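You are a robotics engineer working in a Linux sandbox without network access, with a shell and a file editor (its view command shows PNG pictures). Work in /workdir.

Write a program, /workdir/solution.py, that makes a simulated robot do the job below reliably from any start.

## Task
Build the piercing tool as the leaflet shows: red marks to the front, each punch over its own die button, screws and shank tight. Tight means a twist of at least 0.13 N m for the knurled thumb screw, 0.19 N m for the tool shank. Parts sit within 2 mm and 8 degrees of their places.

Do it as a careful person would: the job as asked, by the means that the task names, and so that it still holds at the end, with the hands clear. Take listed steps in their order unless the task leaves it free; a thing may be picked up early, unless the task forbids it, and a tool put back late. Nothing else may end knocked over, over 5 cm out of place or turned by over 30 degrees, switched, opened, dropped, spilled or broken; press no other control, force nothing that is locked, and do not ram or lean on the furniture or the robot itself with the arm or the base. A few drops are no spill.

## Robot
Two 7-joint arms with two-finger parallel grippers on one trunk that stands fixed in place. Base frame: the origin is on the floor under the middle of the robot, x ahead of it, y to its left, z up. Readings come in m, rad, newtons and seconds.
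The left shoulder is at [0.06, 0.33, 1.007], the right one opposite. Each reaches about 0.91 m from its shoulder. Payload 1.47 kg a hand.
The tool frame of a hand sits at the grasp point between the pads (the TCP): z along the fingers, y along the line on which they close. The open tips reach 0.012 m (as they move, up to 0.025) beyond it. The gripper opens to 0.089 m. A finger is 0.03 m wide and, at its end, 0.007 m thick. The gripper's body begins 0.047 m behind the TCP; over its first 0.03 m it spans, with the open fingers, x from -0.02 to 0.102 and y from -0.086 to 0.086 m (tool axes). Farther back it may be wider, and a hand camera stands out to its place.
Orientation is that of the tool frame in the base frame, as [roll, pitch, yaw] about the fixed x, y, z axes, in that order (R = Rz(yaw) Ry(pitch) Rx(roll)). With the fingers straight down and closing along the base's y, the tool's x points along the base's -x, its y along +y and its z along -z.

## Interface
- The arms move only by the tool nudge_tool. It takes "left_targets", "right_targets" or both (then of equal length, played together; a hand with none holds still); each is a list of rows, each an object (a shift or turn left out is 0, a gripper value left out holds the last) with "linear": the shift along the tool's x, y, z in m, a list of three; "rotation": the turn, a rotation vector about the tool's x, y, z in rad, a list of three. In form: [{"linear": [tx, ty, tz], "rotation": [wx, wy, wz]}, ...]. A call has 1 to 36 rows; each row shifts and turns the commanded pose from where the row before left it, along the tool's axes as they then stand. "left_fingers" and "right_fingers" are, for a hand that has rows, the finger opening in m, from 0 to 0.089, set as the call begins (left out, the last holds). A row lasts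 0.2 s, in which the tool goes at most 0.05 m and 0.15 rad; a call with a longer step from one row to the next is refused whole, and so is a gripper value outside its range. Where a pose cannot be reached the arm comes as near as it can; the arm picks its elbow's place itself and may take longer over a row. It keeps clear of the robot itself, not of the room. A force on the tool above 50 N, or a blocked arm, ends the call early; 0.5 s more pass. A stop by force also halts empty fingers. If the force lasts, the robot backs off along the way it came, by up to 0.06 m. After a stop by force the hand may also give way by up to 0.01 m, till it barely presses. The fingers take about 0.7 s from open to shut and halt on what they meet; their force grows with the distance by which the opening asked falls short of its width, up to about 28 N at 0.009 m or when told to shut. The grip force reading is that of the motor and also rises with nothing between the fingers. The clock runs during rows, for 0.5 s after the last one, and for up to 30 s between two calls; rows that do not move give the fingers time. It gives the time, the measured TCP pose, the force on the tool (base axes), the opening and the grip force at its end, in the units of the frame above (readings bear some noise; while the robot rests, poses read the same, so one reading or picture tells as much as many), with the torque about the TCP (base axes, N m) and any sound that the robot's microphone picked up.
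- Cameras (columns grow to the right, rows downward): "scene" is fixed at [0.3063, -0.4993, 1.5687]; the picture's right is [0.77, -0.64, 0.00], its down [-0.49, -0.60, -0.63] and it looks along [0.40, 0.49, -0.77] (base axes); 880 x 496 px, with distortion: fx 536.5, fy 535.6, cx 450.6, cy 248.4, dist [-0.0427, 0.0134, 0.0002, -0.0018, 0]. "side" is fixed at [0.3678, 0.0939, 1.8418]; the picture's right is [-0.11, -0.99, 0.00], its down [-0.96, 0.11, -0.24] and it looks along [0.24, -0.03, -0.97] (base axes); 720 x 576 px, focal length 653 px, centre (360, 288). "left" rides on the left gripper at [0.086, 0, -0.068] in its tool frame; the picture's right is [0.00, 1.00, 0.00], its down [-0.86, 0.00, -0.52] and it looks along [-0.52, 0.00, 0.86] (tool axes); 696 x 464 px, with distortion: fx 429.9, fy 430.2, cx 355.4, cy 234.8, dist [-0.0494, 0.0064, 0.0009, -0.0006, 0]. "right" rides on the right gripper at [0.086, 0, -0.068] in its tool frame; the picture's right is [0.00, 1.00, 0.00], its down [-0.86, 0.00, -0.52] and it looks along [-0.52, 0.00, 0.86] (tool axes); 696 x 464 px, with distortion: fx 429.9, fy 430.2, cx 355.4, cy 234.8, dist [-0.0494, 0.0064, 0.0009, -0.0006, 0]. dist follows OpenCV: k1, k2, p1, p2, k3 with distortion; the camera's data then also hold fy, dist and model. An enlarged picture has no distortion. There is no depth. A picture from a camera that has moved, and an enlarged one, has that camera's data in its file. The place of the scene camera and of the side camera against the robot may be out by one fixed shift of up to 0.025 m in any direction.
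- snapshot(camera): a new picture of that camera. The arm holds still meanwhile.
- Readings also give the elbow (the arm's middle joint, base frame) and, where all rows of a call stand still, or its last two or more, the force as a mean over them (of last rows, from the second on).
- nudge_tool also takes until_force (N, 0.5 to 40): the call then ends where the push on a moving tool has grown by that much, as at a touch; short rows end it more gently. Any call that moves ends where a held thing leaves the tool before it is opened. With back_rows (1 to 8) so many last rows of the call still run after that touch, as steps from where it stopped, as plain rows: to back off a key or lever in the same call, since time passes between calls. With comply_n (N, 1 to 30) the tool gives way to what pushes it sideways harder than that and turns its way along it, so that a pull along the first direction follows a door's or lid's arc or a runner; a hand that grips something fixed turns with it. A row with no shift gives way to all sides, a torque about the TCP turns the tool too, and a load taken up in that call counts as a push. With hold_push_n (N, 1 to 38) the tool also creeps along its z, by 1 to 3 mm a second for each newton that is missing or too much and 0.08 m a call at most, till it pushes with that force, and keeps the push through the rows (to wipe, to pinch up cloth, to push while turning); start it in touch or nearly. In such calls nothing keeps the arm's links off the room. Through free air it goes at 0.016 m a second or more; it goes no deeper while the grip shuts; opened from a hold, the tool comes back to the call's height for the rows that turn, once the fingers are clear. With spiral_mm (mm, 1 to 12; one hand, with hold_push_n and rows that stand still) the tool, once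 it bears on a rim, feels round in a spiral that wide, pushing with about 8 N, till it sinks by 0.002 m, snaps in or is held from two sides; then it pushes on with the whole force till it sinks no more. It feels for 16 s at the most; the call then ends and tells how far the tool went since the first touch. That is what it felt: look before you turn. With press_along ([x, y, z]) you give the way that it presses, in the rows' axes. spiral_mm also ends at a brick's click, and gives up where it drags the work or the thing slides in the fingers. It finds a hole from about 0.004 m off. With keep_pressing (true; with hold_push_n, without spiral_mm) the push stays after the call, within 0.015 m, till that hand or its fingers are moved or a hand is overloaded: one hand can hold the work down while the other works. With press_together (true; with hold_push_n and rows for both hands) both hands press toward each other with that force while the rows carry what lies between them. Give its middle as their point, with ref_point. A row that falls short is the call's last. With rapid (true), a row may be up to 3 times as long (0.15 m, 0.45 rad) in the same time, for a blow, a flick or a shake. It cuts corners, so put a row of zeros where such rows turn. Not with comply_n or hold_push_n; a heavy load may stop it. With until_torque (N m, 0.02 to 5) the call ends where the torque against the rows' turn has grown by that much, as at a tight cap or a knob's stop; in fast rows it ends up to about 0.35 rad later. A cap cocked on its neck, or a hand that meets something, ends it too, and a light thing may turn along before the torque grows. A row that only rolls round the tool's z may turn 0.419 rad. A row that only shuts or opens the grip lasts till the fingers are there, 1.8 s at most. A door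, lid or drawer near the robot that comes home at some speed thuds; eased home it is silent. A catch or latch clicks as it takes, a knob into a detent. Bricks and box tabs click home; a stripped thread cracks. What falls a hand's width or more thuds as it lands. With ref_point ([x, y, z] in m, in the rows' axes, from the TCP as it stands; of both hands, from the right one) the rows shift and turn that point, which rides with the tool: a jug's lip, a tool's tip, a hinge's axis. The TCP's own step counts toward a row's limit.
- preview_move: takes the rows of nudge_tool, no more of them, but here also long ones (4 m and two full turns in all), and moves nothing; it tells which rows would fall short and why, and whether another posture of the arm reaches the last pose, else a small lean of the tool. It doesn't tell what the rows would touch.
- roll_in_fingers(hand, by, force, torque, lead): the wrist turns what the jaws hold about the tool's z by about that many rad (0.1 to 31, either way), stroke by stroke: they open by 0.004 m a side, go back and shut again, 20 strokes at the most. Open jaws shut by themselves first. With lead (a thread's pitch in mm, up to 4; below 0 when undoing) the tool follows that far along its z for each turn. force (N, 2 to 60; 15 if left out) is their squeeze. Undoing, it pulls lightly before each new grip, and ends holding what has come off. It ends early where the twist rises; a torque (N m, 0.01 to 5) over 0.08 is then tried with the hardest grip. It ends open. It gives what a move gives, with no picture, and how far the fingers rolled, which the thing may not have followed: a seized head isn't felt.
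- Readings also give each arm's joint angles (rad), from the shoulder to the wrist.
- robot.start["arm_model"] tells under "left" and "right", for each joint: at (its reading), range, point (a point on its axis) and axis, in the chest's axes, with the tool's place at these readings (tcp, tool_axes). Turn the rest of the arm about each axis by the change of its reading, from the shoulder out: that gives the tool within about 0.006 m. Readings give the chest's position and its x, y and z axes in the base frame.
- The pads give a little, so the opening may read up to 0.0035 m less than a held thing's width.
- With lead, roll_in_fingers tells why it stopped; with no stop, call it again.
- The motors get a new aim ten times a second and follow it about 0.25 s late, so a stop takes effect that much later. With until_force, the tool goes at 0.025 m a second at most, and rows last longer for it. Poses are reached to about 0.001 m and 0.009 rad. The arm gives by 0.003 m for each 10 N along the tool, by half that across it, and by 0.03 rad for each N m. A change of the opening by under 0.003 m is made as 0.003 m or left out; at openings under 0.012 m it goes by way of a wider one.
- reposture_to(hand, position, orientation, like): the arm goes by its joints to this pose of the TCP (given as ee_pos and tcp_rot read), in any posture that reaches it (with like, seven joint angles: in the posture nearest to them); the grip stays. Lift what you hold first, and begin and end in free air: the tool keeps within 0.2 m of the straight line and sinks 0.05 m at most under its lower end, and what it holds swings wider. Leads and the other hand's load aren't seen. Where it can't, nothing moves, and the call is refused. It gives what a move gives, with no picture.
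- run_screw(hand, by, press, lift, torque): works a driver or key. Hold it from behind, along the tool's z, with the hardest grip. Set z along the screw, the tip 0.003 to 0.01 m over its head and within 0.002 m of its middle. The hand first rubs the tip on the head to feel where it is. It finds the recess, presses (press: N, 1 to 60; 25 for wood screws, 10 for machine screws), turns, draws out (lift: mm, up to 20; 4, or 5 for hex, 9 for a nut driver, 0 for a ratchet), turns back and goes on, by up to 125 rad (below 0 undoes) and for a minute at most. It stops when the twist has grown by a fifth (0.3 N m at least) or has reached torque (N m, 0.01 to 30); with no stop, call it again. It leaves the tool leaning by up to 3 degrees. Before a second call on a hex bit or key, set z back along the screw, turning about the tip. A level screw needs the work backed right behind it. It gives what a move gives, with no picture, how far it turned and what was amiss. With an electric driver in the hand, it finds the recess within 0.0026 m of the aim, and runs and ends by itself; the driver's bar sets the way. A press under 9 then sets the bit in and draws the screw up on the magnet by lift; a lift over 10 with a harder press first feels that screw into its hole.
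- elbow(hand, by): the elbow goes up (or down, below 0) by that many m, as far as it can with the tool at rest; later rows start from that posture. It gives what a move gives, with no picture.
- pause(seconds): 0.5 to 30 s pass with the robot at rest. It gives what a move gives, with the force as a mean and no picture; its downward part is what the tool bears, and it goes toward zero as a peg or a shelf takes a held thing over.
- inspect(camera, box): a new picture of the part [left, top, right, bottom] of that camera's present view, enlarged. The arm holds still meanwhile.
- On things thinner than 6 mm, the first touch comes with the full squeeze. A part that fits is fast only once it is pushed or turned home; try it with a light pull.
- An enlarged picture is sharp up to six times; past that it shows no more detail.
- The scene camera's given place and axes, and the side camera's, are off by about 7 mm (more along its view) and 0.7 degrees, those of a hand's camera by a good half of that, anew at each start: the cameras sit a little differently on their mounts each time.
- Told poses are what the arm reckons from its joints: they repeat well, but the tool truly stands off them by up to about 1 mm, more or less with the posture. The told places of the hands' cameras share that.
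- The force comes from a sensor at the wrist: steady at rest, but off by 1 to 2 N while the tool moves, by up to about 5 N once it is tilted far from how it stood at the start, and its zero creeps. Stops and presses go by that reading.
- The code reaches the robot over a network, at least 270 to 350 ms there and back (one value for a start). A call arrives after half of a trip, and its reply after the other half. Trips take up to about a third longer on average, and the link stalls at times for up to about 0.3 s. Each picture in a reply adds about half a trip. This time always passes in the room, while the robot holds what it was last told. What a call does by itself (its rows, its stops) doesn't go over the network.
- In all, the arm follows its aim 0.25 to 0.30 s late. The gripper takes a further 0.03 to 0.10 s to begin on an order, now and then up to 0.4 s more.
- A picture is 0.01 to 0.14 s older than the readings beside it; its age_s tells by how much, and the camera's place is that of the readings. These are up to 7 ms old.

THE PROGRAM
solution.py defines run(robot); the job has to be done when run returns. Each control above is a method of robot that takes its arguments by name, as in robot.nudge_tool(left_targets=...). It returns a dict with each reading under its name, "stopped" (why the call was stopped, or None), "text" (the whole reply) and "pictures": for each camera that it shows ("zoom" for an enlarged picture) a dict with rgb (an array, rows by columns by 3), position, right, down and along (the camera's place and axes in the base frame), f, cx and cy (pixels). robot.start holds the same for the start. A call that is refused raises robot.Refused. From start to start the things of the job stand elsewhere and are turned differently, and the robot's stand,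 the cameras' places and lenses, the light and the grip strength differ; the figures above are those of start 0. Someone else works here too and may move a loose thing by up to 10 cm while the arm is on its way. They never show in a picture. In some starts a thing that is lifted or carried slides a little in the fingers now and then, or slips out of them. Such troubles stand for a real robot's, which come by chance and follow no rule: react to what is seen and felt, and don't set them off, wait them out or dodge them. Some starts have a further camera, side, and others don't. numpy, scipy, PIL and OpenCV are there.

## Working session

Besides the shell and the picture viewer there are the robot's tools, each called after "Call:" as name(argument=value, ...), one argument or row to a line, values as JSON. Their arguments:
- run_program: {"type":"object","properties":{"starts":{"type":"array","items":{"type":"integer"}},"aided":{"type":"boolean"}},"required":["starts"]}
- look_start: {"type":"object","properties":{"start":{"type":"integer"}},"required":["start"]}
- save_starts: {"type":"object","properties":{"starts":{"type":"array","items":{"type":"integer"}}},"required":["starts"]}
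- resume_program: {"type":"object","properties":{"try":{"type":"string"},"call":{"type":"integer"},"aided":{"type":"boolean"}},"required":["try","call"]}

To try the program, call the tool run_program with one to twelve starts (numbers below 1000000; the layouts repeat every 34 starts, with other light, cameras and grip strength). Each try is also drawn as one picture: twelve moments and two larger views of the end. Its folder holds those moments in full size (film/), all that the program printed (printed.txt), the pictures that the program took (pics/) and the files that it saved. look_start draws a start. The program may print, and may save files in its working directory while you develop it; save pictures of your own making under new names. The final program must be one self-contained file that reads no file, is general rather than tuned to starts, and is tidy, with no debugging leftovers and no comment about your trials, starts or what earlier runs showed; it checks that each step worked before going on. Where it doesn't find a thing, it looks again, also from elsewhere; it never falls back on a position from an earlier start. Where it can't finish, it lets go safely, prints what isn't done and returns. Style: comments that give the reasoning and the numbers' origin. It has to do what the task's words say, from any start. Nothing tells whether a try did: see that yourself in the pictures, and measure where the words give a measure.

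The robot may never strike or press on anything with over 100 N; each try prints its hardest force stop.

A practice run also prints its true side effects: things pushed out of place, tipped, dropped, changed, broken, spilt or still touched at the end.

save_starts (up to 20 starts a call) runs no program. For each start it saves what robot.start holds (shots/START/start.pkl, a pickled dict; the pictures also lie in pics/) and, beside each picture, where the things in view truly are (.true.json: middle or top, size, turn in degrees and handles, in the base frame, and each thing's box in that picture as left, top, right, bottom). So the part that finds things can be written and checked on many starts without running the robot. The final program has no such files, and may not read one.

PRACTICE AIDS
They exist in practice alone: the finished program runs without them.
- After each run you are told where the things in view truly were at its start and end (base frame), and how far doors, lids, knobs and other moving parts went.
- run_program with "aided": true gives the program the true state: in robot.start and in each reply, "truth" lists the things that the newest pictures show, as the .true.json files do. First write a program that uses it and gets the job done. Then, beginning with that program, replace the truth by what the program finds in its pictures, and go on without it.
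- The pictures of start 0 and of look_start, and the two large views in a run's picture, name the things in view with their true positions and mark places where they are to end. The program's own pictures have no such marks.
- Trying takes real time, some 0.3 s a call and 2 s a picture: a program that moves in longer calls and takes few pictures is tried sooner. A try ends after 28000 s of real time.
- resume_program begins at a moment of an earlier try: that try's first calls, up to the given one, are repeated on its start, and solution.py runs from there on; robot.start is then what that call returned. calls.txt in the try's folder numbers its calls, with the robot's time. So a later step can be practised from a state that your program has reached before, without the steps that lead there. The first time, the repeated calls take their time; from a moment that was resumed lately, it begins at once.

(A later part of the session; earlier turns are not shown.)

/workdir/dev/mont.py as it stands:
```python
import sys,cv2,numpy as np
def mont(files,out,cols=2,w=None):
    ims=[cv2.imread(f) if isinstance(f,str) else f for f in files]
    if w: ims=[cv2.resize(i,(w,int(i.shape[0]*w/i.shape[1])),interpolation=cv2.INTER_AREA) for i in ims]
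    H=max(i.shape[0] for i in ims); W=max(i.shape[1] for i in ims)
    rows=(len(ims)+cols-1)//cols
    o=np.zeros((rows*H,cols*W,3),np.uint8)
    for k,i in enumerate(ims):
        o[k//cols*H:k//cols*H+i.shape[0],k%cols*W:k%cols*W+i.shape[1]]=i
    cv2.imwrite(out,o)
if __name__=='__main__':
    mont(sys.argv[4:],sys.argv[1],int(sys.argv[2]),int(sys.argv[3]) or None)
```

```bash
cd /workdir && cat src/d_arm.py
```

```text
# ---------------------------------------------------------------- the arms
# From robot.start["arm_model"]: stretched, the wrist is 0.649 m from the shoulder;
# it sits 0.247 m behind the TCP and 0.076 m beside the tool's axis.
STRETCH, WRIST_BACK, WRIST_ASIDE = 0.649, 0.2468, 0.076
# The elbow joint reads 0.40 rad when the arm is straight.
STRETCHED_ELBOW = 0.5
# A fence stands along the table's left edge, this far left of the base. Elbow and wrist
# bulge 0.1 m from their joints.
FENCE, BULGE = 0.52, 0.11
# Balls (x, y, z, radius) round the wrist's knuckle, the camera, and the open fingers and their links.
OUTLINE = np.array([(0, 0, -240, 70), (86, 0, -85, 35), (0, 60, -60, 40), (0, -60, -60, 40),
                    (0, 45, 10, 25), (0, -45, 10, 25)]) * MM
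# A row at full pace, within the limits of 0.05 m and 0.15 rad even on a slope.
STEP, SWING = 36 * MM, 0.13
# The arm makes a small step as 1 mm or 0.009 rad or not at all, so it ends up to two
# thirds of that off its aim.
DEAD_BAND = np.repeat([0.65 * MM, 0.006], 3)


def eased(rows):
    """Shares of a way, row by row; a gentle start and end keep what is held from sliding."""
    speeds = np.ones(int(np.ceil(rows - 1e-6)))
    if rows > 1:
        speeds = np.r_[0.35, 0.7, speeds[2:], 0.7, 0.35]
    return np.cumsum(speeds) / max(speeds.sum(), 1)


def split_spin(axes):
    """Tool axes as a turn about the vertical and the lean that is left over."""
    way = np.cross(-EZ, axes[:, 2])
    lean = unit(way) * np.arctan2(np.linalg.norm(way), -axes[2, 2])
    spin = yaw_of(turn(-lean) @ axes)
    return spin, turn(-spin * EZ) @ lean


class Arm:
    """One arm with its gripper and hand camera."""

    def __init__(self, robot, name):
        self.robot, self.name = robot, name
        start = robot.start
        model, chest = start['arm_model'][name], pose(start['chest position'], np.transpose(start['chest axes']))
        self.pivots, self.pivot_axes = carry(chest, model['point']), model['axis'] @ chest[:3, :3].T
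        self.model_tool = chest @ pose(model['tcp'], np.transpose(model['tool_axes']))
        self.model_joints, self.ranges = np.array(model['at']), np.transpose(model['range'])
        self.shoulder = self.pivots[0]
        self.side = np.sign(self.shoulder[1])
        # bias: from the readings to the poses that come with pictures. shift: from those to the
        # places that both arms go by. load: the width of what is held.
        self.bias, self.shift, self.load = np.zeros(6), np.zeros(3), None
        self.read(start)
        self.aim, self.parked = self.tool, False
        # How far off their known poses this arm has last seen things, by name: it errs by about 1 mm.
        self.offsets = {}
        # The poses at which it has set out to take the present part, or to which it has found no way.
        self.tried = []
        self.park = pose([0.42, self.shoulder[1], 1.04], leaning(0., 15 * DEG))
        # The y of the fence; till the base is found, it may be right beside the robot.
        self.fence = abs(self.shoulder[1]) + BULGE + 20 * MM
        picture = start['pictures'][name]
        self.size = np.array(picture['rgb'].shape[1::-1])
        self.told_mount = inverse(self.tool) @ self.told_camera(picture)
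        self.mount, self.lacks = self.told_mount.copy(), []
        self.wide_view = View(picture, self.tool, self.mount, self.gap)

    def read(self, reply):
        def value(key):
            return np.array(reply[f'{self.name}_{key}'])
        axes = Rotation.from_euler('xyz', value('tcp_rot')).as_matrix()
        self.tool = changed(pose(value('ee_pos') + self.shift, axes), self.bias)
        self.gap, self.joints = float(value('finger_gap')), value('joint angles')
        self.force, self.stopped = value('wrist_force'), reply['stopped']

    # ---- looking

    @staticmethod
    def told_camera(picture):
        axes = np.stack([picture['right'], picture['down'], picture['along']], 1)
        return pose(picture['position'], Rotation.from_matrix(axes).as_matrix())

    def look(self, points=None, margin=8 * MM):
        """A picture, enlarged to these points if any are given."""
        frame = None
        if points is not None:
            self.wide_view.tool = self.tool
            pixels = self.wide_view.project(points)
            near = np.linalg.norm(points - self.wide_view.camera[:3, 3], axis=1).min()
            half = np.ptp(pixels, axis=0) / 2 + margin / near * self.wide_view.focal
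            share = max((2 * half / self.size).max(), 1 / 6)
            if share < 0.9:
                half = share * self.size / 2
                middle = np.clip((pixels.min(0) + pixels.max(0)) / 2, half, self.size - half)
                frame = [int(v) for v in np.r_[middle - half, middle + half]]
        reply = self.robot.inspect(camera=self.name, box=frame) if frame else self.robot.snapshot(camera=self.name)
        picture = reply['pictures']['zoom' if frame else self.name]
        # The camera's told place is steadier than the reading of the tool, and newer.
        tool = shifted(self.told_camera(picture) @ inverse(self.told_mount), self.shift)
        self.lacks.append(difference(tool, self.tool) - self.bias)
        self.bias += 0.5 * np.clip(difference(self.tool, tool), -DEAD_BAND, DEAD_BAND)
        self.tool = tool
        return View(picture, tool, self.mount, self.gap)

    def trim(self, views):
        """Make the tool poses that come with pictures agree with the readings, in these views too."""
        lack = np.median(self.lacks, axis=0)
        self.told_mount, self.bias = inverse(changed(pose(), lack)) @ self.told_mount, np.zeros(6)
        for view in views:
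            view.tool = changed(view.tool, lack)

    def align(self, shift, views):
        """Shift all poses of this arm from now on, and those of these views."""
        self.shift, self.tool, self.aim = shift, shifted(self.tool, shift), shifted(self.aim, shift)
        for view in views:
            view.tool = shifted(view.tool, shift)

    def viewpoint(self, target, distance, swing=0.0, lean=31 * DEG):
        """The tool pose that aims the camera at target; with a lean of 31 degrees it looks straight down."""
        axes = leaning(self.bearing(target) + swing, lean)
        return pose(target - axes @ (self.mount[:3, 3] + distance * self.mount[:3, 2]), axes)

    # ---- reach

    def bearing(self, place):
        way = np.asarray(place) - self.shoulder
        return np.arctan2(way[..., 1], way[..., 0])

    def wrist(self, tools):
        """About where the wrist is at these tool poses: beside the tool's axis, on the shoulder's side."""
        z = tools[..., :3, 2]
        knuckle = tools[..., :3, 3] - WRIST_BACK * z
        return knuckle + WRIST_ASIDE * unit(np.cross(z, np.cross(self.shoulder - knuckle, z)))

    def spare_reach(self, tools):
        """How much farther the wrist could go than these tool poses need."""
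        return STRETCH - np.linalg.norm(self.wrist(tools) - self.shoulder, axis=-1)

    def fence_room(self, tools):
        """How far the wrist and the hand keep from the fence at these tool poses."""
        hand = tools[..., 1, :3] @ OUTLINE[:, :3].T + tools[..., 1, 3:] + OUTLINE[:, 3]
        return self.fence - np.maximum(hand.max(-1), self.wrist(tools)[..., 1] + BULGE)

    def twist(self, tools):
        """About what the last joint reads at these poses; it ends at 175 degrees."""
        z = tools[..., :3, 2]
        way = tools[..., :3, 3] - WRIST_BACK * z - self.shoulder
        return np.arctan2(-(way * tools[..., :3, 1]).sum(-1), (way * tools[..., :3, 0]).sum(-1))

    def kinematics(self, joints):
        """The tool's pose at these joint angles, how it moves with each of them, and the joints' places."""
        turns = turn(self.pivot_axes * (joints - self.model_joints)[:, None])
        links = pose(self.pivots - (turns @ self.pivots[..., None])[..., 0], turns)
        for number in range(1, 7):
            links[number] = links[number - 1] @ links[number]
        tool = links[6] @ self.model_tool
        axes = (links[:, :3, :3] @ self.pivot_axes[..., None])[..., 0]
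        pivots = (links[:, :3, :3] @ self.pivots[..., None])[..., 0] + links[:, :3, 3]
        return tool, np.hstack([np.cross(axes, tool[:3, 3] - pivots), axes]).T, pivots

    def rehearse(self, poses):
        """The joint angles after these poses and the worst lag behind them; None if they will not do.

        The arm follows a path with the least motion of its joints, and so does this.
        """
        joints, lag = self.joints, 0
        leftmost = max(self.fence - BULGE, self.kinematics(joints)[2][3:5, 1].max() + 5 * MM)
        for goal in list(poses) + [poses[-1]] * 2:
            for share in (0.3, 0.5, 1, 1):
                tool, jacobian, pivots = self.kinematics(joints)
                miss = np.r_[goal[:3, 3] - tool[:3, 3], turn_vector(goal[:3, :3] @ tool[:3, :3].T)]
                joints = joints + share * jacobian.T @ np.linalg.solve(jacobian @ jacobian.T + 1e-3 * np.eye(6), miss)
            lag = max(lag, np.abs(miss).max())
            if lag > 0.05 or joints[3] < STRETCHED_ELBOW or pivots[3:5, 1].max() > leftmost or np.any(
                    (joints < self.ranges[0] + 0.05) | (joints > self.ranges[1] - 0.05)):
                return None
        return (joints, lag) if np.abs(miss).max() < 2 * MM else None

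    # ---- moving

    def between(self, start, goal, sway=0.0, retreat=0.0):
        """The way to goal as a function of its share, and the rows that it takes at full pace.

        The tool turns the way round that keeps off the last joint's end. Midway it is
        tipped sideways by sway and drawn toward the shoulder by retreat.
        """
        (spin0, lean0), (spin1, lean1) = split_spin(start[:3, :3]), split_spin(goal[:3, :3])
        bearing0, bearing1 = self.bearing(start[:3, 3]), self.bearing(goal[:3, 3])
        spin = wrap(spin1 - bearing1) - wrap(spin0 - bearing0) + bearing1 - bearing0
        way, outward = goal[:3, 3] - start[:3, 3], turn(EZ * (bearing0 + bearing1) / 2)[:, 0]

        def poses(shares):
            shares, bulge = shares[:, None], np.sin(np.pi * shares)[:, None]
            axes = turn((spin0 + shares * spin) * EZ) @ turn(lean0 + shares * (lean1 - lean0))
            return pose(start[:3, 3] + shares * way - retreat * bulge * outward,
                        turn(sway * bulge * outward) @ axes @ leaning(0., 0.))
        tenths = poses(np.linspace(0, 1, 11))
        steps = inverse(tenths[:-1]) @ tenths[1:]
        return poses, 10 * max(np.linalg.norm(steps[:, :3, 3], axis=1).max() / STEP,
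                               np.linalg.norm(turn_vector(steps[:, :3, :3]), axis=1).max() / SWING)

    def path(self, start, goal, pace=1.0):
        poses, rows = self.between(start, goal)
        return list(poses(eased(rows / pace)))

    def path_over(self, goal, relief, points, *detour):
        """Up, across and down to goal, no higher than these points of the tool need to clear the relief."""
        poses, rows = self.between(self.aim, goal, *detour)
        shares = np.r_[0, eased(rows)]
        close = np.interp(np.arange(3 * len(shares) - 2) / 3, np.arange(len(shares)), shares)
        checked, path = poses(close), poses(shares)
        least = checked[:, 2, 3] + relief.rise(checked, points, 12) + 12 * MM
        heights = np.maximum(path[:, 2, 3], ndimage.maximum_filter1d(least, 5, mode='nearest')[::3])
        # No dips, and no slope that a row cannot take.
        heights = np.minimum(np.maximum.accumulate(heights), np.maximum.accumulate(heights[::-1])[::-1])
        count = np.arange(len(heights))
        path[:, 2, 3] = (heights - 0.8 * STEP * np.abs(count - count[:, None])).max(1)
        return self.path(self.aim, path[0]) + list(path[1:]) + self.path(path[-1], goal)

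    def route(self, goal, relief, points, sink=0.0):
        """A path over the relief that leaves the arm in a plain posture, fit to sink that far; or None.

        At a lean of about 45 degrees the hand is in line with the forearm. Passing close
        by that spins the wrist, which then lags or ends up flipped, at a cost in reach;
        a sway on the way keeps clear of it or picks the side to pass on.
        """
        best, least = None, np.inf
        for retreat, sway in product((0, 0.06, 0.14), np.array([0, -8, 8, -16, 16, -24, 24, -34, 34]) * DEG):
            if least < 0.6 + 20 * retreat:
                break
            path = self.path_over(goal, relief, points, sway, retreat) + [goal]
            joints, lag = self.rehearse(path + self.path(goal, shifted(goal, -EZ * sink))) or (np.zeros(7), np.inf)
            flipped = max(-joints[5], 0) * abs(joints[4])
            cost = 0.2 * (joints[2] ** 2 + joints[4] ** 2) + flipped + 150 * lag + abs(sway)
            if cost < least:
                best, least = path, cost
        return best

    def follow(self, poses, fingers=None, **options):
        """Run through these poses. Returns why the move ended early, if it did."""
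        if fingers is not None:
            options[self.name + '_fingers'] = float(np.clip(fingers, 0, OPEN))
        for first in range(0, len(poses), 36):
            goals = np.array([self.aim, *poses[first:first + 36]])
            rows = [{'linear': step[:3, 3].tolist(), 'rotation': turn_vector(step[:3, :3]).tolist()}
                    for step in inverse(goals[:-1]) @ goals[1:]]
            self.read(self.robot.nudge_tool(**{self.name + '_targets': rows}, **options))
            # Rows are relative, so the aim is only a belief, which each reading improves.
            lack = 0.6 * difference(self.tool, goals[-1]) * (not self.stopped)
            self.aim = changed(self.tool, np.clip(lack, -DEAD_BAND, DEAD_BAND))
            if self.load and self.gap < self.load - 4 * MM:
                self.load = None
                raise Trouble('it slipped out of the fingers')
            if self.stopped:
                break
        return self.stopped

    def move(self, goal, pace=1.0, **options):
        """Go straight to goal; a last row that stands still lets the arm catch up."""
        return self.follow(self.path(self.aim, goal, pace) + [goal], **options)

    def lift(self, height, **options):
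        return self.move(shifted(self.aim, EZ * height), **options)

    def settle(self, goal, points, within, is_free):
        """Bring these points of the tool over their places at goal, more closely than the dead band.

        Where in the band a longer move ends is a matter of chance, so the tool steps
        aside, where it is free to, and comes back till the readings are right.
        """
        self.move(goal)
        for attempt in range(12):
            miss = np.abs(carry(self.tool, points) - carry(goal, points))
            if np.hypot(*miss[:, :2].T).max() < within * (1 + attempt / 6) and miss[:, 2].mean() < 1.5 * MM:
                break
            aside = shifted(goal, turn(2.4 * attempt * EZ) @ [7 * MM, 0, 5 * MM])
            self.follow(self.path(self.aim, aside if is_free(aside) else goal) + [goal, goal])

    def set_fingers(self, gap):
        return self.follow([self.aim], fingers=gap)

    def reposture(self, goal, like, splits=3):
        """Go to goal by the joints. A way that swings far out or sinks is refused, and is then taken in halves."""
        try:
            self.read(self.robot.reposture_to(
                hand=self.name, position=(goal[:3, 3] - self.shift).tolist(),
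                orientation=Rotation.from_matrix(goal[:3, :3]).as_euler('xyz').tolist(), like=like.tolist()))
            self.aim = self.tool
        except self.robot.Refused:
            if not splits:
                raise
            between = (self.joints + like) / 2
            halfway = self.kinematics(between)[0]
            self.reposture(shifted(halfway, EZ * max(self.park[2, 3] - halfway[2, 3], 0)), between, splits - 1)
            self.reposture(goal, like, splits - 1)

    def straighten(self):
        """Go to the parking pose in the plain posture, with the elbow up."""
        self.parked = False
        self.reposture(self.park, np.array([-0.15, -0.6, 0, 2.4, 0, 1, 0]))
        self.parked = not self.stopped

    def tidy(self):
        """Undo the sideways drift of the elbow, which every move adds to."""
        if self.parked and np.abs(self.joints[[0, 2, 4]]).max() > 0.6:
            self.straighten()
        elif abs(self.joints[2]) > 0.4 and self.joints[1] > 0.3:
            self.read(self.robot.elbow(hand=self.name, by=0.3))
```

```bash
cd /workdir && P=runs/081_start110/pics; python3 dev/mont.py v/f110.png 3 560 $P/376_left.png $P/378_left.png $P/379_zoom.png $P/383_zoom.png $P/387_zoom.png $P/408_left.png $P/409_zoom.png $P/421_left.png $P/422_zoom.png; cat dev/h.py
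```

```text
# ---- development harness
import pickle,time,base64,zlib,traceback
np.set_printoptions(precision=2,suppress=True,linewidth=200)
def fs(f): return 'None' if f is None else '%s yaw %.2f tilt %.2f'%(np.round(f[:3,3]*1e3,1),yaw_of(f)/DEG,tilt_of(f)/DEG)
def ds(a,b):
    d=difference(a,b); return '%s %s'%(np.round(d[:3]*1e3,2),np.round(d[3:]/DEG,2))
def desc(c,part):
    if c is None: return 'none'
    g=c.tool; take=part.frame@g; push=isinstance(c,(Push,Drag)); goal=c.end if push else c.place.frame; put=c.way[-1]@take if push else goal@g; w=c.gap if push else c.width
    return ('FETCH ' if isinstance(c,Fetch) else '')+'%s %.1f %s az%.0f l%.0f at %s w%.0f d%.1f spare %.0f %.0f tw %.0f %.0f to %s y%.0f'%('PUSH' if push else '',c.cost,c.arm.name[0],np.arctan2(g[0,1],-g[1,1])/DEG,np.arcsin(np.clip(g[2,0],-1,1))/DEG,np.round((g@[0,0,tip_reach(w),1])[:3]*1e3).astype(int),w*1e3,0 if push else c.drop*1e3,c.arm.spare_reach(take)*1e3,c.arm.spare_reach(put)*1e3,c.arm.twist(take)/DEG,c.arm.twist(put)/DEG,np.round(goal[:3,3]*1e3).astype(int),wrap(yaw_of(goal)/DEG+90,360))
class Proxy:
    def __init__(s,robot,n=0): s.r=robot; s.n=n; s.start=robot.start; s.Refused=robot.Refused; s.last=robot.start; s.truth={}
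    def __getattr__(s,k):
        f=getattr(s.r,k)
        def call(**kw):
            s.n+=1; r=f(**kw); s.last=r
            h=kw.get('hand') or ('left' if 'left_targets' in kw else 'right' if 'right_targets' in kw else None)
            if h:
                t=' | '.join(l for l in r['text'].split('\n') if not l.startswith(('left_','right_','time','chest','truth')) and 'joints allow' not in l)[:260]
                print(s.n,r['time'],k[:5],h[0],len(kw.get(h+'_targets',[])),{a:b for a,b in kw.items() if not a.endswith('targets') and a not in('position','orientation','like','hand')},np.round(np.array(r[h+'_ee_pos'])*1e3,1),np.array(r[h+'_joint angles']),'F',np.array(r[h+'_wrist_force']),'T',np.array(r[h+'_ft_torque']),'gap',r[h+'_finger_gap'],t,file=TRACE,flush=True)
            for t in r.get('truth') or []: s.truth[t['name']]=t
            return r
        return call
DEV={}; TRACE=open('trace.txt','w')
LOG=open('log.txt','w')
def note(*a,view=None,shape=None,frame=None,hidden=()):
    r=DEV['r']; print(r.n,*a,file=LOG,flush=True)
    if view is not None:
        im=view.rgb[...,::-1].astype(np.uint8).copy()
        if shape is not None:
            pts,ac,f,w,_=measure_edges(view,shape,frame,0.3*MM,list(hidden)+view.fingers)
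            for p,ww in zip(view.project(pts),w):
                cv2.circle(im,(int(p[0]*16),int(p[1]*16)),16,(0,int(255*min(1,ww*2)),int(255*max(0,1-ww*2))),-1,cv2.LINE_AA,4)
        cv2.putText(im,'%d %s'%(r.n,a[0]),(4,18),0,0.6,(0,255,255),2)
        cv2.imwrite('n%04d_%s.jpg'%(r.n,a[0].split()[0]),im)
def snapshot_state(job):
    st={'things':{n:{k:v for k,v in vars(t).items() if k not in ('shape','grips','side_grips','thread','name','seat','guide','entry','drop','turns','twist','leading','stands','rests','reversible','lies','play','is_punch')} for n,t in job.scene.things.items()},
        'scene':{k:v for k,v in vars(job.scene).items() if k not in('things','parts','base','rack')},
        'arms':[{k:v for k,v in vars(a).items() if k not in('robot','wide_view')} for a in job.arms],
        'pics':[{'f':a.wide_view.focal[0],'fy':a.wide_view.focal[1],'cx':a.wide_view.centre[0]+.5,'cy':a.wide_view.centre[1]+.5,'dist':a.wide_view.lens} for a in job.arms],
        'rack_seat':job.scene.rack.seat,'job':{k:v for k,v in vars(job).items() if k not in('robot','scene','arms','left','right','held','arm') and not callable(v)},'arm':job.arm.name,
        'held':job.held and job.held.name,'n':job.robot.n}
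    pickle.dump(st,open('state_%04d.pkl'%job.robot.n,'wb'))
def make_job(robot):
    if 'STATE' not in globals():
        DEV['r']=Proxy(robot); return Job(DEV['r'])
    st=pickle.loads(zlib.decompress(base64.b64decode(STATE))); r=DEV['r']=Proxy(robot,st['n'])
    job=Job.__new__(Job); job.robot=r; job.scene=Scene(); vars(job.scene).update(st['scene']); vars(job).update(st['job'])
    for n,d in st['things'].items(): vars(job.scene.things[n]).update({k:v for k,v in d.items() if k not in ("rests","stands")})
    job.arms=[]; job.pushed=st['job'].get('pushed',False); job.scene.rack.seat=st.get('rack_seat',job.scene.rack.frame)
    for d,p in zip(st['arms'],st['pics']):
        a=Arm.__new__(Arm); a.bias=np.zeros(6); a.shift=np.zeros(3); a.load=None; a.offsets={}; a.tried=[]; vars(a).update(d); a.robot=r; p['rgb']=np.zeros((a.size[1],a.size[0],3)); a.wide_view=View(p,a.tool,a.mount,a.gap); job.arms.append(a)
    job.arms.sort(key=lambda a:a.side); job.right,job.left=job.arms
    for a in job.arms:
        if 'fence' not in vars(a): a.fence=0.55
    job.arm=job.left if st.get('arm')=='left' else job.right; job.troubles=0; job.held=job.scene.things.get(st['held']); return job
_look=globals().get("_look",Arm.look)
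VIEWS=[]
def look(self,*a,**k):
    v=_look(self,*a,**k)
    VIEWS.append(dict(n=self.robot.n,arm=self.name,tool=v.tool,mount=self.mount.copy(),told=self.told_mount,gap=v.gap,in_hand=DEV['job'].in_hand if 'job' in DEV else None,held=DEV['job'].held and DEV['job'].held.name,focal=v.focal,centre=v.centre,lens=v.lens,
        things={n:None if t.frame is None else t.frame.copy() for n,t in DEV['job'].scene.things.items()} if 'job' in DEV else None))
    return v
Arm.look=look
def guarded(body):
    def run(robot):
        job=DEV['job']=make_job(robot)
        try: body(job)
        except Exception: note(traceback.format_exc()); print(traceback.format_exc()[-600:])
        pickle.dump(VIEWS,open('views.pkl','wb')); note('END')
    return run
CHAOS={'arm':False,'rng':np.random.default_rng(1)}
_follow=globals().get("_follow",Arm.follow)
def follow(self,poses,fingers=None,**o):
    if CHAOS['arm'] and self.load and len(poses)>4 and not o and CHAOS['rng'].random()<(0.8 if len(poses)>11 else 1):
        CHAOS['arm']=False; k=int(CHAOS['rng'].integers(1,len(poses)-2)); load=self.load
        _follow(self,poses[:k]); self.load=None
        _follow(self,poses[k:k+2],fingers=max(load+8*MM,0.013)); note('DROP at',k,len(poses),fs(self.tool))
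        self.load=load; return _follow(self,[self.aim],fingers=0)
    return _follow(self,poses,fingers,**o)
Arm.follow=follow
def truth_note(job,name):
    t=job.robot.truth.get(name.replace('left ','').replace('right ','')) or job.robot.truth.get(name)
    note('truth',name,t and (t['centre'],t['yaw'],t['tilt']))
_find=globals().get("_find",Job.find)
def find(self,part):
    try: _find(self,part)
    finally:
        key=part.name.replace('left ','').replace('right ','')
        note('  truth',[(np.round(np.array(t['centre'])*1e3,1).tolist(),t['yaw'],t['tilt']) for n,t in self.robot.truth.items() if key in n],'mid',None if part.frame is None else np.round(part.middle*1e3,1),None if part.frame is None else part.frame[:3,2])
Job.find=find
_read=globals().get("_read",Arm.read)
def read(self,reply):
    _read(self,reply); self.torque=np.array(reply[self.name+'_ft_torque'])
Arm.read=read
```

View /workdir/v/f110.png

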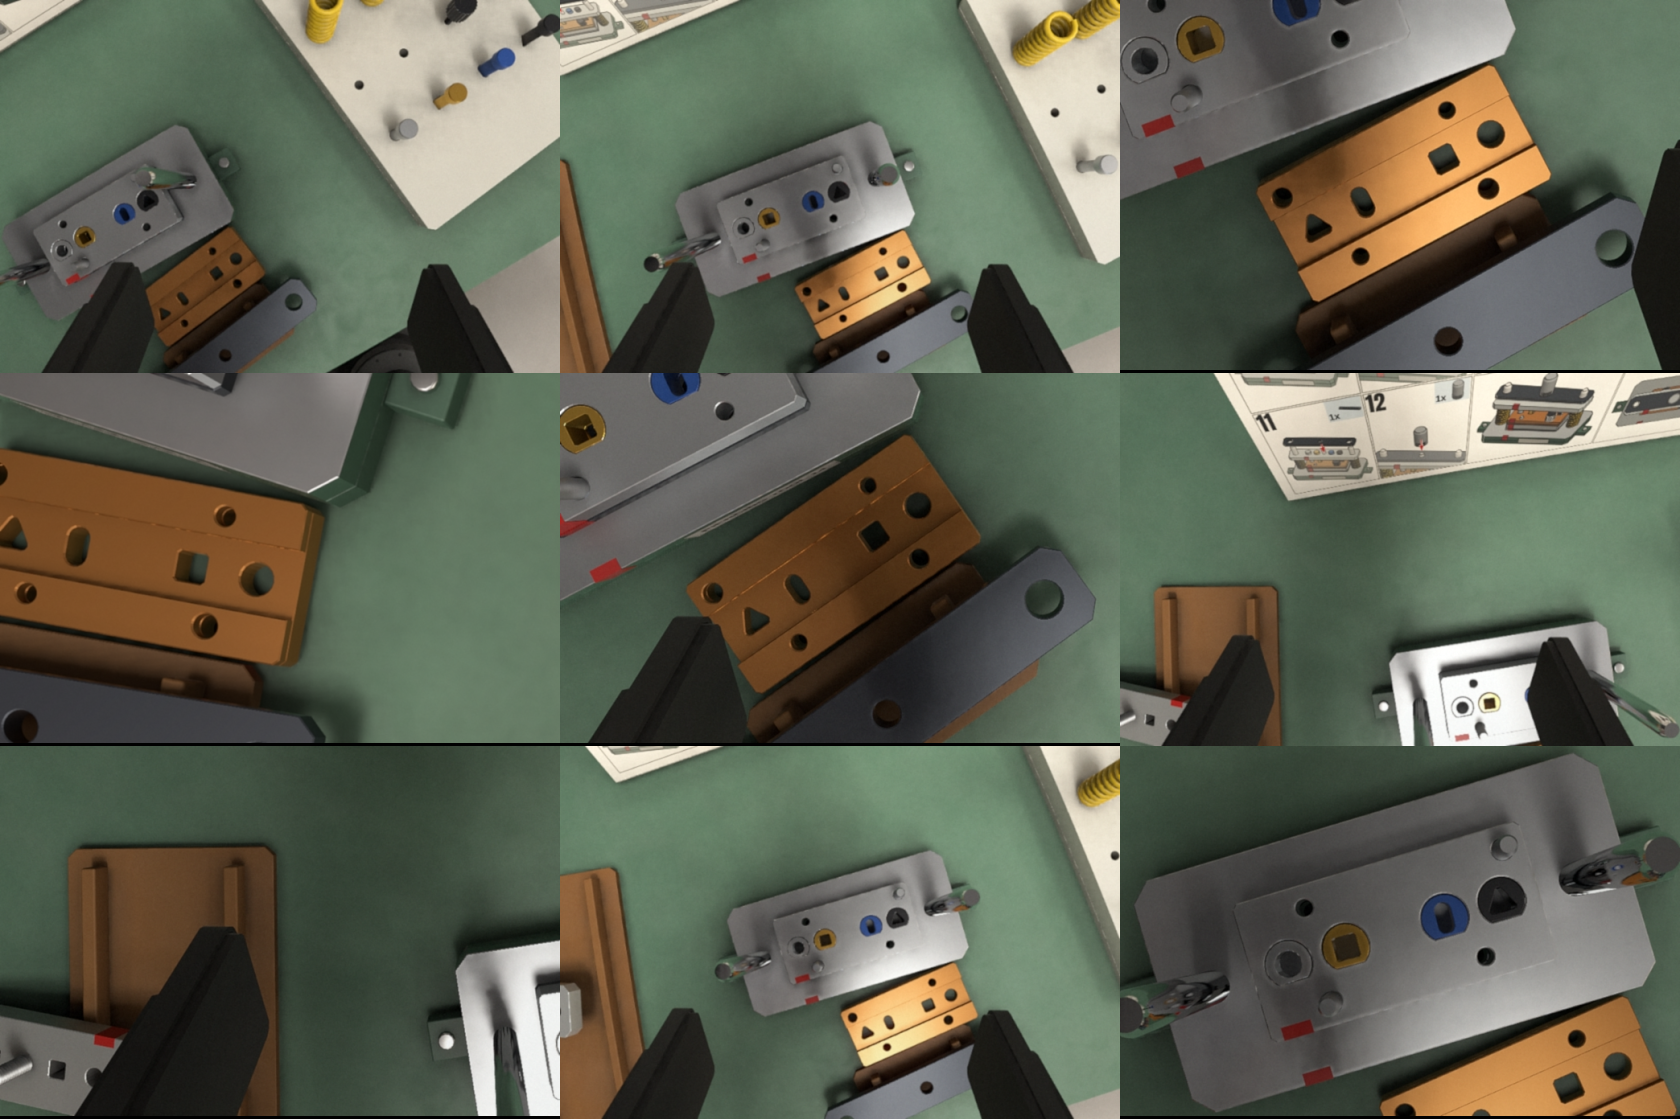

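```bash
cd /workdir && cat src/e_grips.py
```

```text
# ---------------------------------------------------------------- grips
AZIMUTHS = np.arange(0, 360, 10) * DEG
ROUND = len(AZIMUTHS)
# tool: the hand's pose in the part's frame. costs: for that pose turned about the part's z to each azimuth.
Grip = namedtuple('Grip', 'tool width costs')
ANY_WAY = np.ones(ROUND, bool)
# With the pads on a plate's long sides; on a button's round side, or one of them flat on its flat.
ACROSS = np.abs(wrap(AZIMUTHS, np.pi)) < DEG
OFF_THE_FLAT = ACROSS | (np.abs(wrap(AZIMUTHS, np.pi)) > 45 * DEG)


def grips(width, top, depths, suits=ANY_WAY, leans=range(0, 55, 5), offsets=(0,), frame=pose(), most=15):
    """Ways to hold a part, with measures in mm and degrees.

    The base stands at the very end of an upright hand's reach, so the hand leans about
    the line on which the fingers close; a corner of the pads is then their lowest point.
    depths: of that corner below the top. suits: the azimuths that do. offsets: along x.
    most: how far in from that corner the part may be held.
    """
    result = []
    for lean, depth, offset in product(np.multiply(leans, DEG), depths, offsets):
        # The place on the pad's tip edge that has the middle of the contact over it.
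        inward = min(max(depth / (3 * abs(np.sin(lean)) + 1e-6), 4), most)
        edge = np.array([np.copysign(15 - inward, -lean) * MM, 0, tip_reach(width * MM)])
        place, axes = np.array([offset, 0, top - depth + inward * abs(np.sin(lean))]) * MM, leaning(0., lean)
        # Deep, upright grips near the middle hold best; leaning back, the camera sees little of the place.
        cost = (0.4 * (lean / (30 * DEG)) ** 2 + 3 * (1 - depth / max(depths)) + ((offset - offsets[0]) / 15) ** 2
                + 1.0 * (lean < 0))
        result.append(Grip(frame @ pose(place - axes @ edge, axes), width * MM, np.where(suits, cost, np.inf)))
    return result


def plate_grips(width, height, depths):
    return grips(width, height, depths, ACROSS, range(-20, 50, 5), sorted(range(-24, 25, 6), key=abs))


def rail_grips():
    """Ways to hold the rack by one of its rails, with the fingertips clear of its board."""
    return [grip for yaw in (90, -90) for grip in grips(8, 18, [8], ACROSS, range(0, 45, 10), (0, -35, 35, -70, 70),
                                                        at_mm(39, yaw=yaw * DEG))]


def side_grips(shape, width, heights, depths):
    """Ways to hold a round part that lies on its side: at these heights along it, that far past its axis.

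    To stand it up the hand turns by 90 degrees, from as far back as its camera allows
    to as far forward as its wrist does, or the other way.
    """
    body, result = shape.solids[0], []
    axis = carry(body.frame, np.outer(np.arange(-body.half[2], body.half[2], MM / 2), EZ))
    for way in (-1, 1):
        for grip in grips(width, 0, depths, ANY_WAY, (-40, -35, -30, 0, 25, 50, 55, 60), np.multiply(heights, way),
                          pose(axes=turn(-way * 90 * DEG * EY))):
            # The pads touch it along a line, which has to be long enough to keep it from swinging.
            x, _, z = carry(inverse(grip.tool), axis).T
            contact = np.sum((np.abs(x) < 15 * MM) & (z < tip_reach(grip.width))) / 2
            if contact > 3:
                result.append(grip._replace(costs=np.full(ROUND, 20 / contact)))
    return result


def end_grips(width):
    """Ways to hold a part that stands on its head, from which the hand can turn far enough to lay it down."""
    return grips(width, 0, [24], ANY_WAY, (-40, -35, -30, 50, 55, 60), (0, -5, 5), pose(axes=turn(np.pi * EX)))


# A punch in its seat is held by one or the other corner of the pads, to keep clear of the holder's stud.
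HEAD_GRIPS = (grips(16, 52, (6, 5.3), leans=range(5, 25, 5), most=2)
              + grips(16, 52, [6], leans=(0, 5), offsets=[-26], most=2))


# ---------------------------------------------------------------- the job's parts

class Thing:
    """Something on the table; frame is None till it has been found."""

    def __init__(self, name, shape):
        self.name, self.shape, self.frame = name, shape, None

    @property
    def solids(self):
        return [] if self.frame is None else [solid.moved(self.frame) for solid in self.shape.solids]

    @property
    def middle(self):
        return carry(self.frame, self.shape.middle)


class Part(Thing):
    """A part of the tool, with measures in mm.

    seat: where on the base it is put. guide: the name of the thing that it is lined up
    with. entry: how far above the seat it first meets something. drop: how far above the
    seat it may be let go, to slide home. turns: in how many ways round it fits.
    thread: how far it is then screwed down, and twist: how tightly (N m).
    play: how far it can turn each way in its seat (rad), if it has to be centred there.
    """

    def __init__(self, name, shape, grips, seat, guide, entry, drop, turns=1, side_grips=(),
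                 thread=0, twist=0, play=0):
        super().__init__(name, shape)
        self.grips, self.side_grips, self.turns = grips, list(side_grips), turns
        self.seat, self.guide, self.twist, self.play = at_mm(*seat), guide, twist, play
        self.entry, self.drop, self.thread = entry * MM, drop * MM, thread * MM
        self.is_plate, self.is_punch = name not in TRAY_PLACES, shape in PUNCHES.values()
        # A pin needs its hole in the tray to stand.
        self.stands = self.is_plate or TRAY_PLACES[name][2] == 0
        self.on_tray, self.fallen, self.seated, self.done = not self.is_plate, False, False, False
        # The tilt at which it lies when fallen: a punch rests on its head's rim and its tip.
        self.lies = 85 if self.is_punch else 90
        # The tilts and rolls that it may come to rest at: on either end, unless these are alike, or
        # on its side. A button may lie any way round; a punch lies on a flat.
        rolls = range(0, 360, 30) if shape.lines else (90, 210, 330) if turns == 1 else [0]
        self.reversible = shape in (DOWEL, SPRING)
        self.rests = [(0, 0)] + [(180, 0)] * (not self.reversible) + [(self.lies, roll) for roll in rolls]
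        # Spots where it seemed to be, but the fingers met nothing.
        self.ghosts = []
        # The points that must be over their places when it goes in: its axis, or a plate's ends.
        self.leading = np.outer([-0.4, 0.4], EX) * np.ptp(shape.hull[:, 0]) * self.is_plate

    def grounded(self, axes):
        """Its pose on level ground with these axes."""
        middle, skin = axes @ self.shape.middle, self.shape.skin @ axes.T
        return pose(-np.r_[middle[:2], skin[:, 2].min()], axes)

    def posture(self, tilt=0, roll=0):
        """The same when it is rolled about its axis and tipped over, in degrees."""
        return self.grounded(turn(tilt * DEG * EY) @ turn(roll * DEG * EZ))


def leaflet_steps():
    """The parts in the order of the leaflet's steps 2 to 12."""
    sides = ('left', 'right')
    return [
        *[Part(f'{side} dowel pin', DOWEL, grips(8, 47, (22, 16)), (*at, -12), 'base', 12, 2, ROUND,
               side_grips(DOWEL, 8, (26, 32, 38), [2.3])) for side, at in zip(sides, DOWEL_HOLES)],
        Part('packing plate', PACKING, plate_grips(56, 6, (10, 7.5, 4.5)), (0, 0, 0), 'base', 35, 6),
        Part('die plate', DIE, plate_grips(56, 13, (14, 11.5, 9)), (0, 0, 6), 'base', 29, 3),
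        *[Part(f'{kind} die button', BUTTONS[kind], grips(17, 13, (7, 5.5), OFF_THE_FLAT), (x, 0, 6), 'die plate',
               13, 9, 1, side_grips(BUTTONS[kind], 17, range(-5, 17, 3), (17, 12, 7, 5)))
          for kind, x in STATIONS.items()],
        Part('stripper plate', STRIPPER, plate_grips(56, 12, (11, 8.5)), (0, 0, 19), 'base', 16, 2),
        *[Part(f'{side} thumb screw', SCREW, grips(20, 52, (15, 12, 9)), (*at, 0), 'stripper plate', 31, 10, ROUND,
               side_grips(SCREW, 20, (42, 46, 50), (8, 5)) + end_grips(6), thread=5, twist=0.13)
          for side, at in zip(sides, SCREW_HOLES)],
        *[Part(f'{side} die spring', SPRING, grips(26, 56, (32, 24)), (x, 0, 0), 'base', PILLAR_HEIGHT, 45, ROUND,
               side_grips(SPRING, 26, (34, 44), (11, 7))) for side, x in zip(sides, PILLARS)],
        Part('punch holder', HOLDER, plate_grips(46, 12, (13, 10)) + grips(10, 34, (20, 16)),
             (0, 0, 56), 'base', 44, 3),
        *[Part(f'{kind} punch', PUNCHES[kind], grips(16, 52, (12, 9, 6.5)), (x, 0, 24), 'punch holder', 44, 20, turns,
               side_grips(PUNCHES[kind], 16, (46, 49, 52), (6, 4.5)) + end_grips(stem), play=play * DEG)
          for (kind, x), turns, stem, play in zip(STATIONS.items(), (ROUND, 4, 2, 1), (10, 9, 6, 9), (0, 0, 10, 0))],
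        Part('backing plate', BACKING, plate_grips(36, 8, (12, 9, 6.5)), (0, 0, 76), 'base', 24, 2, 2),
        Part('tool shank', SHANK, grips(25, 42, (30, 22)), (0, 0, 90), 'base', 5, 0, ROUND,
             side_grips(SHANK, 25, (24, 32), (11, 7)) + end_grips(25), thread=6, twist=0.19)]
```

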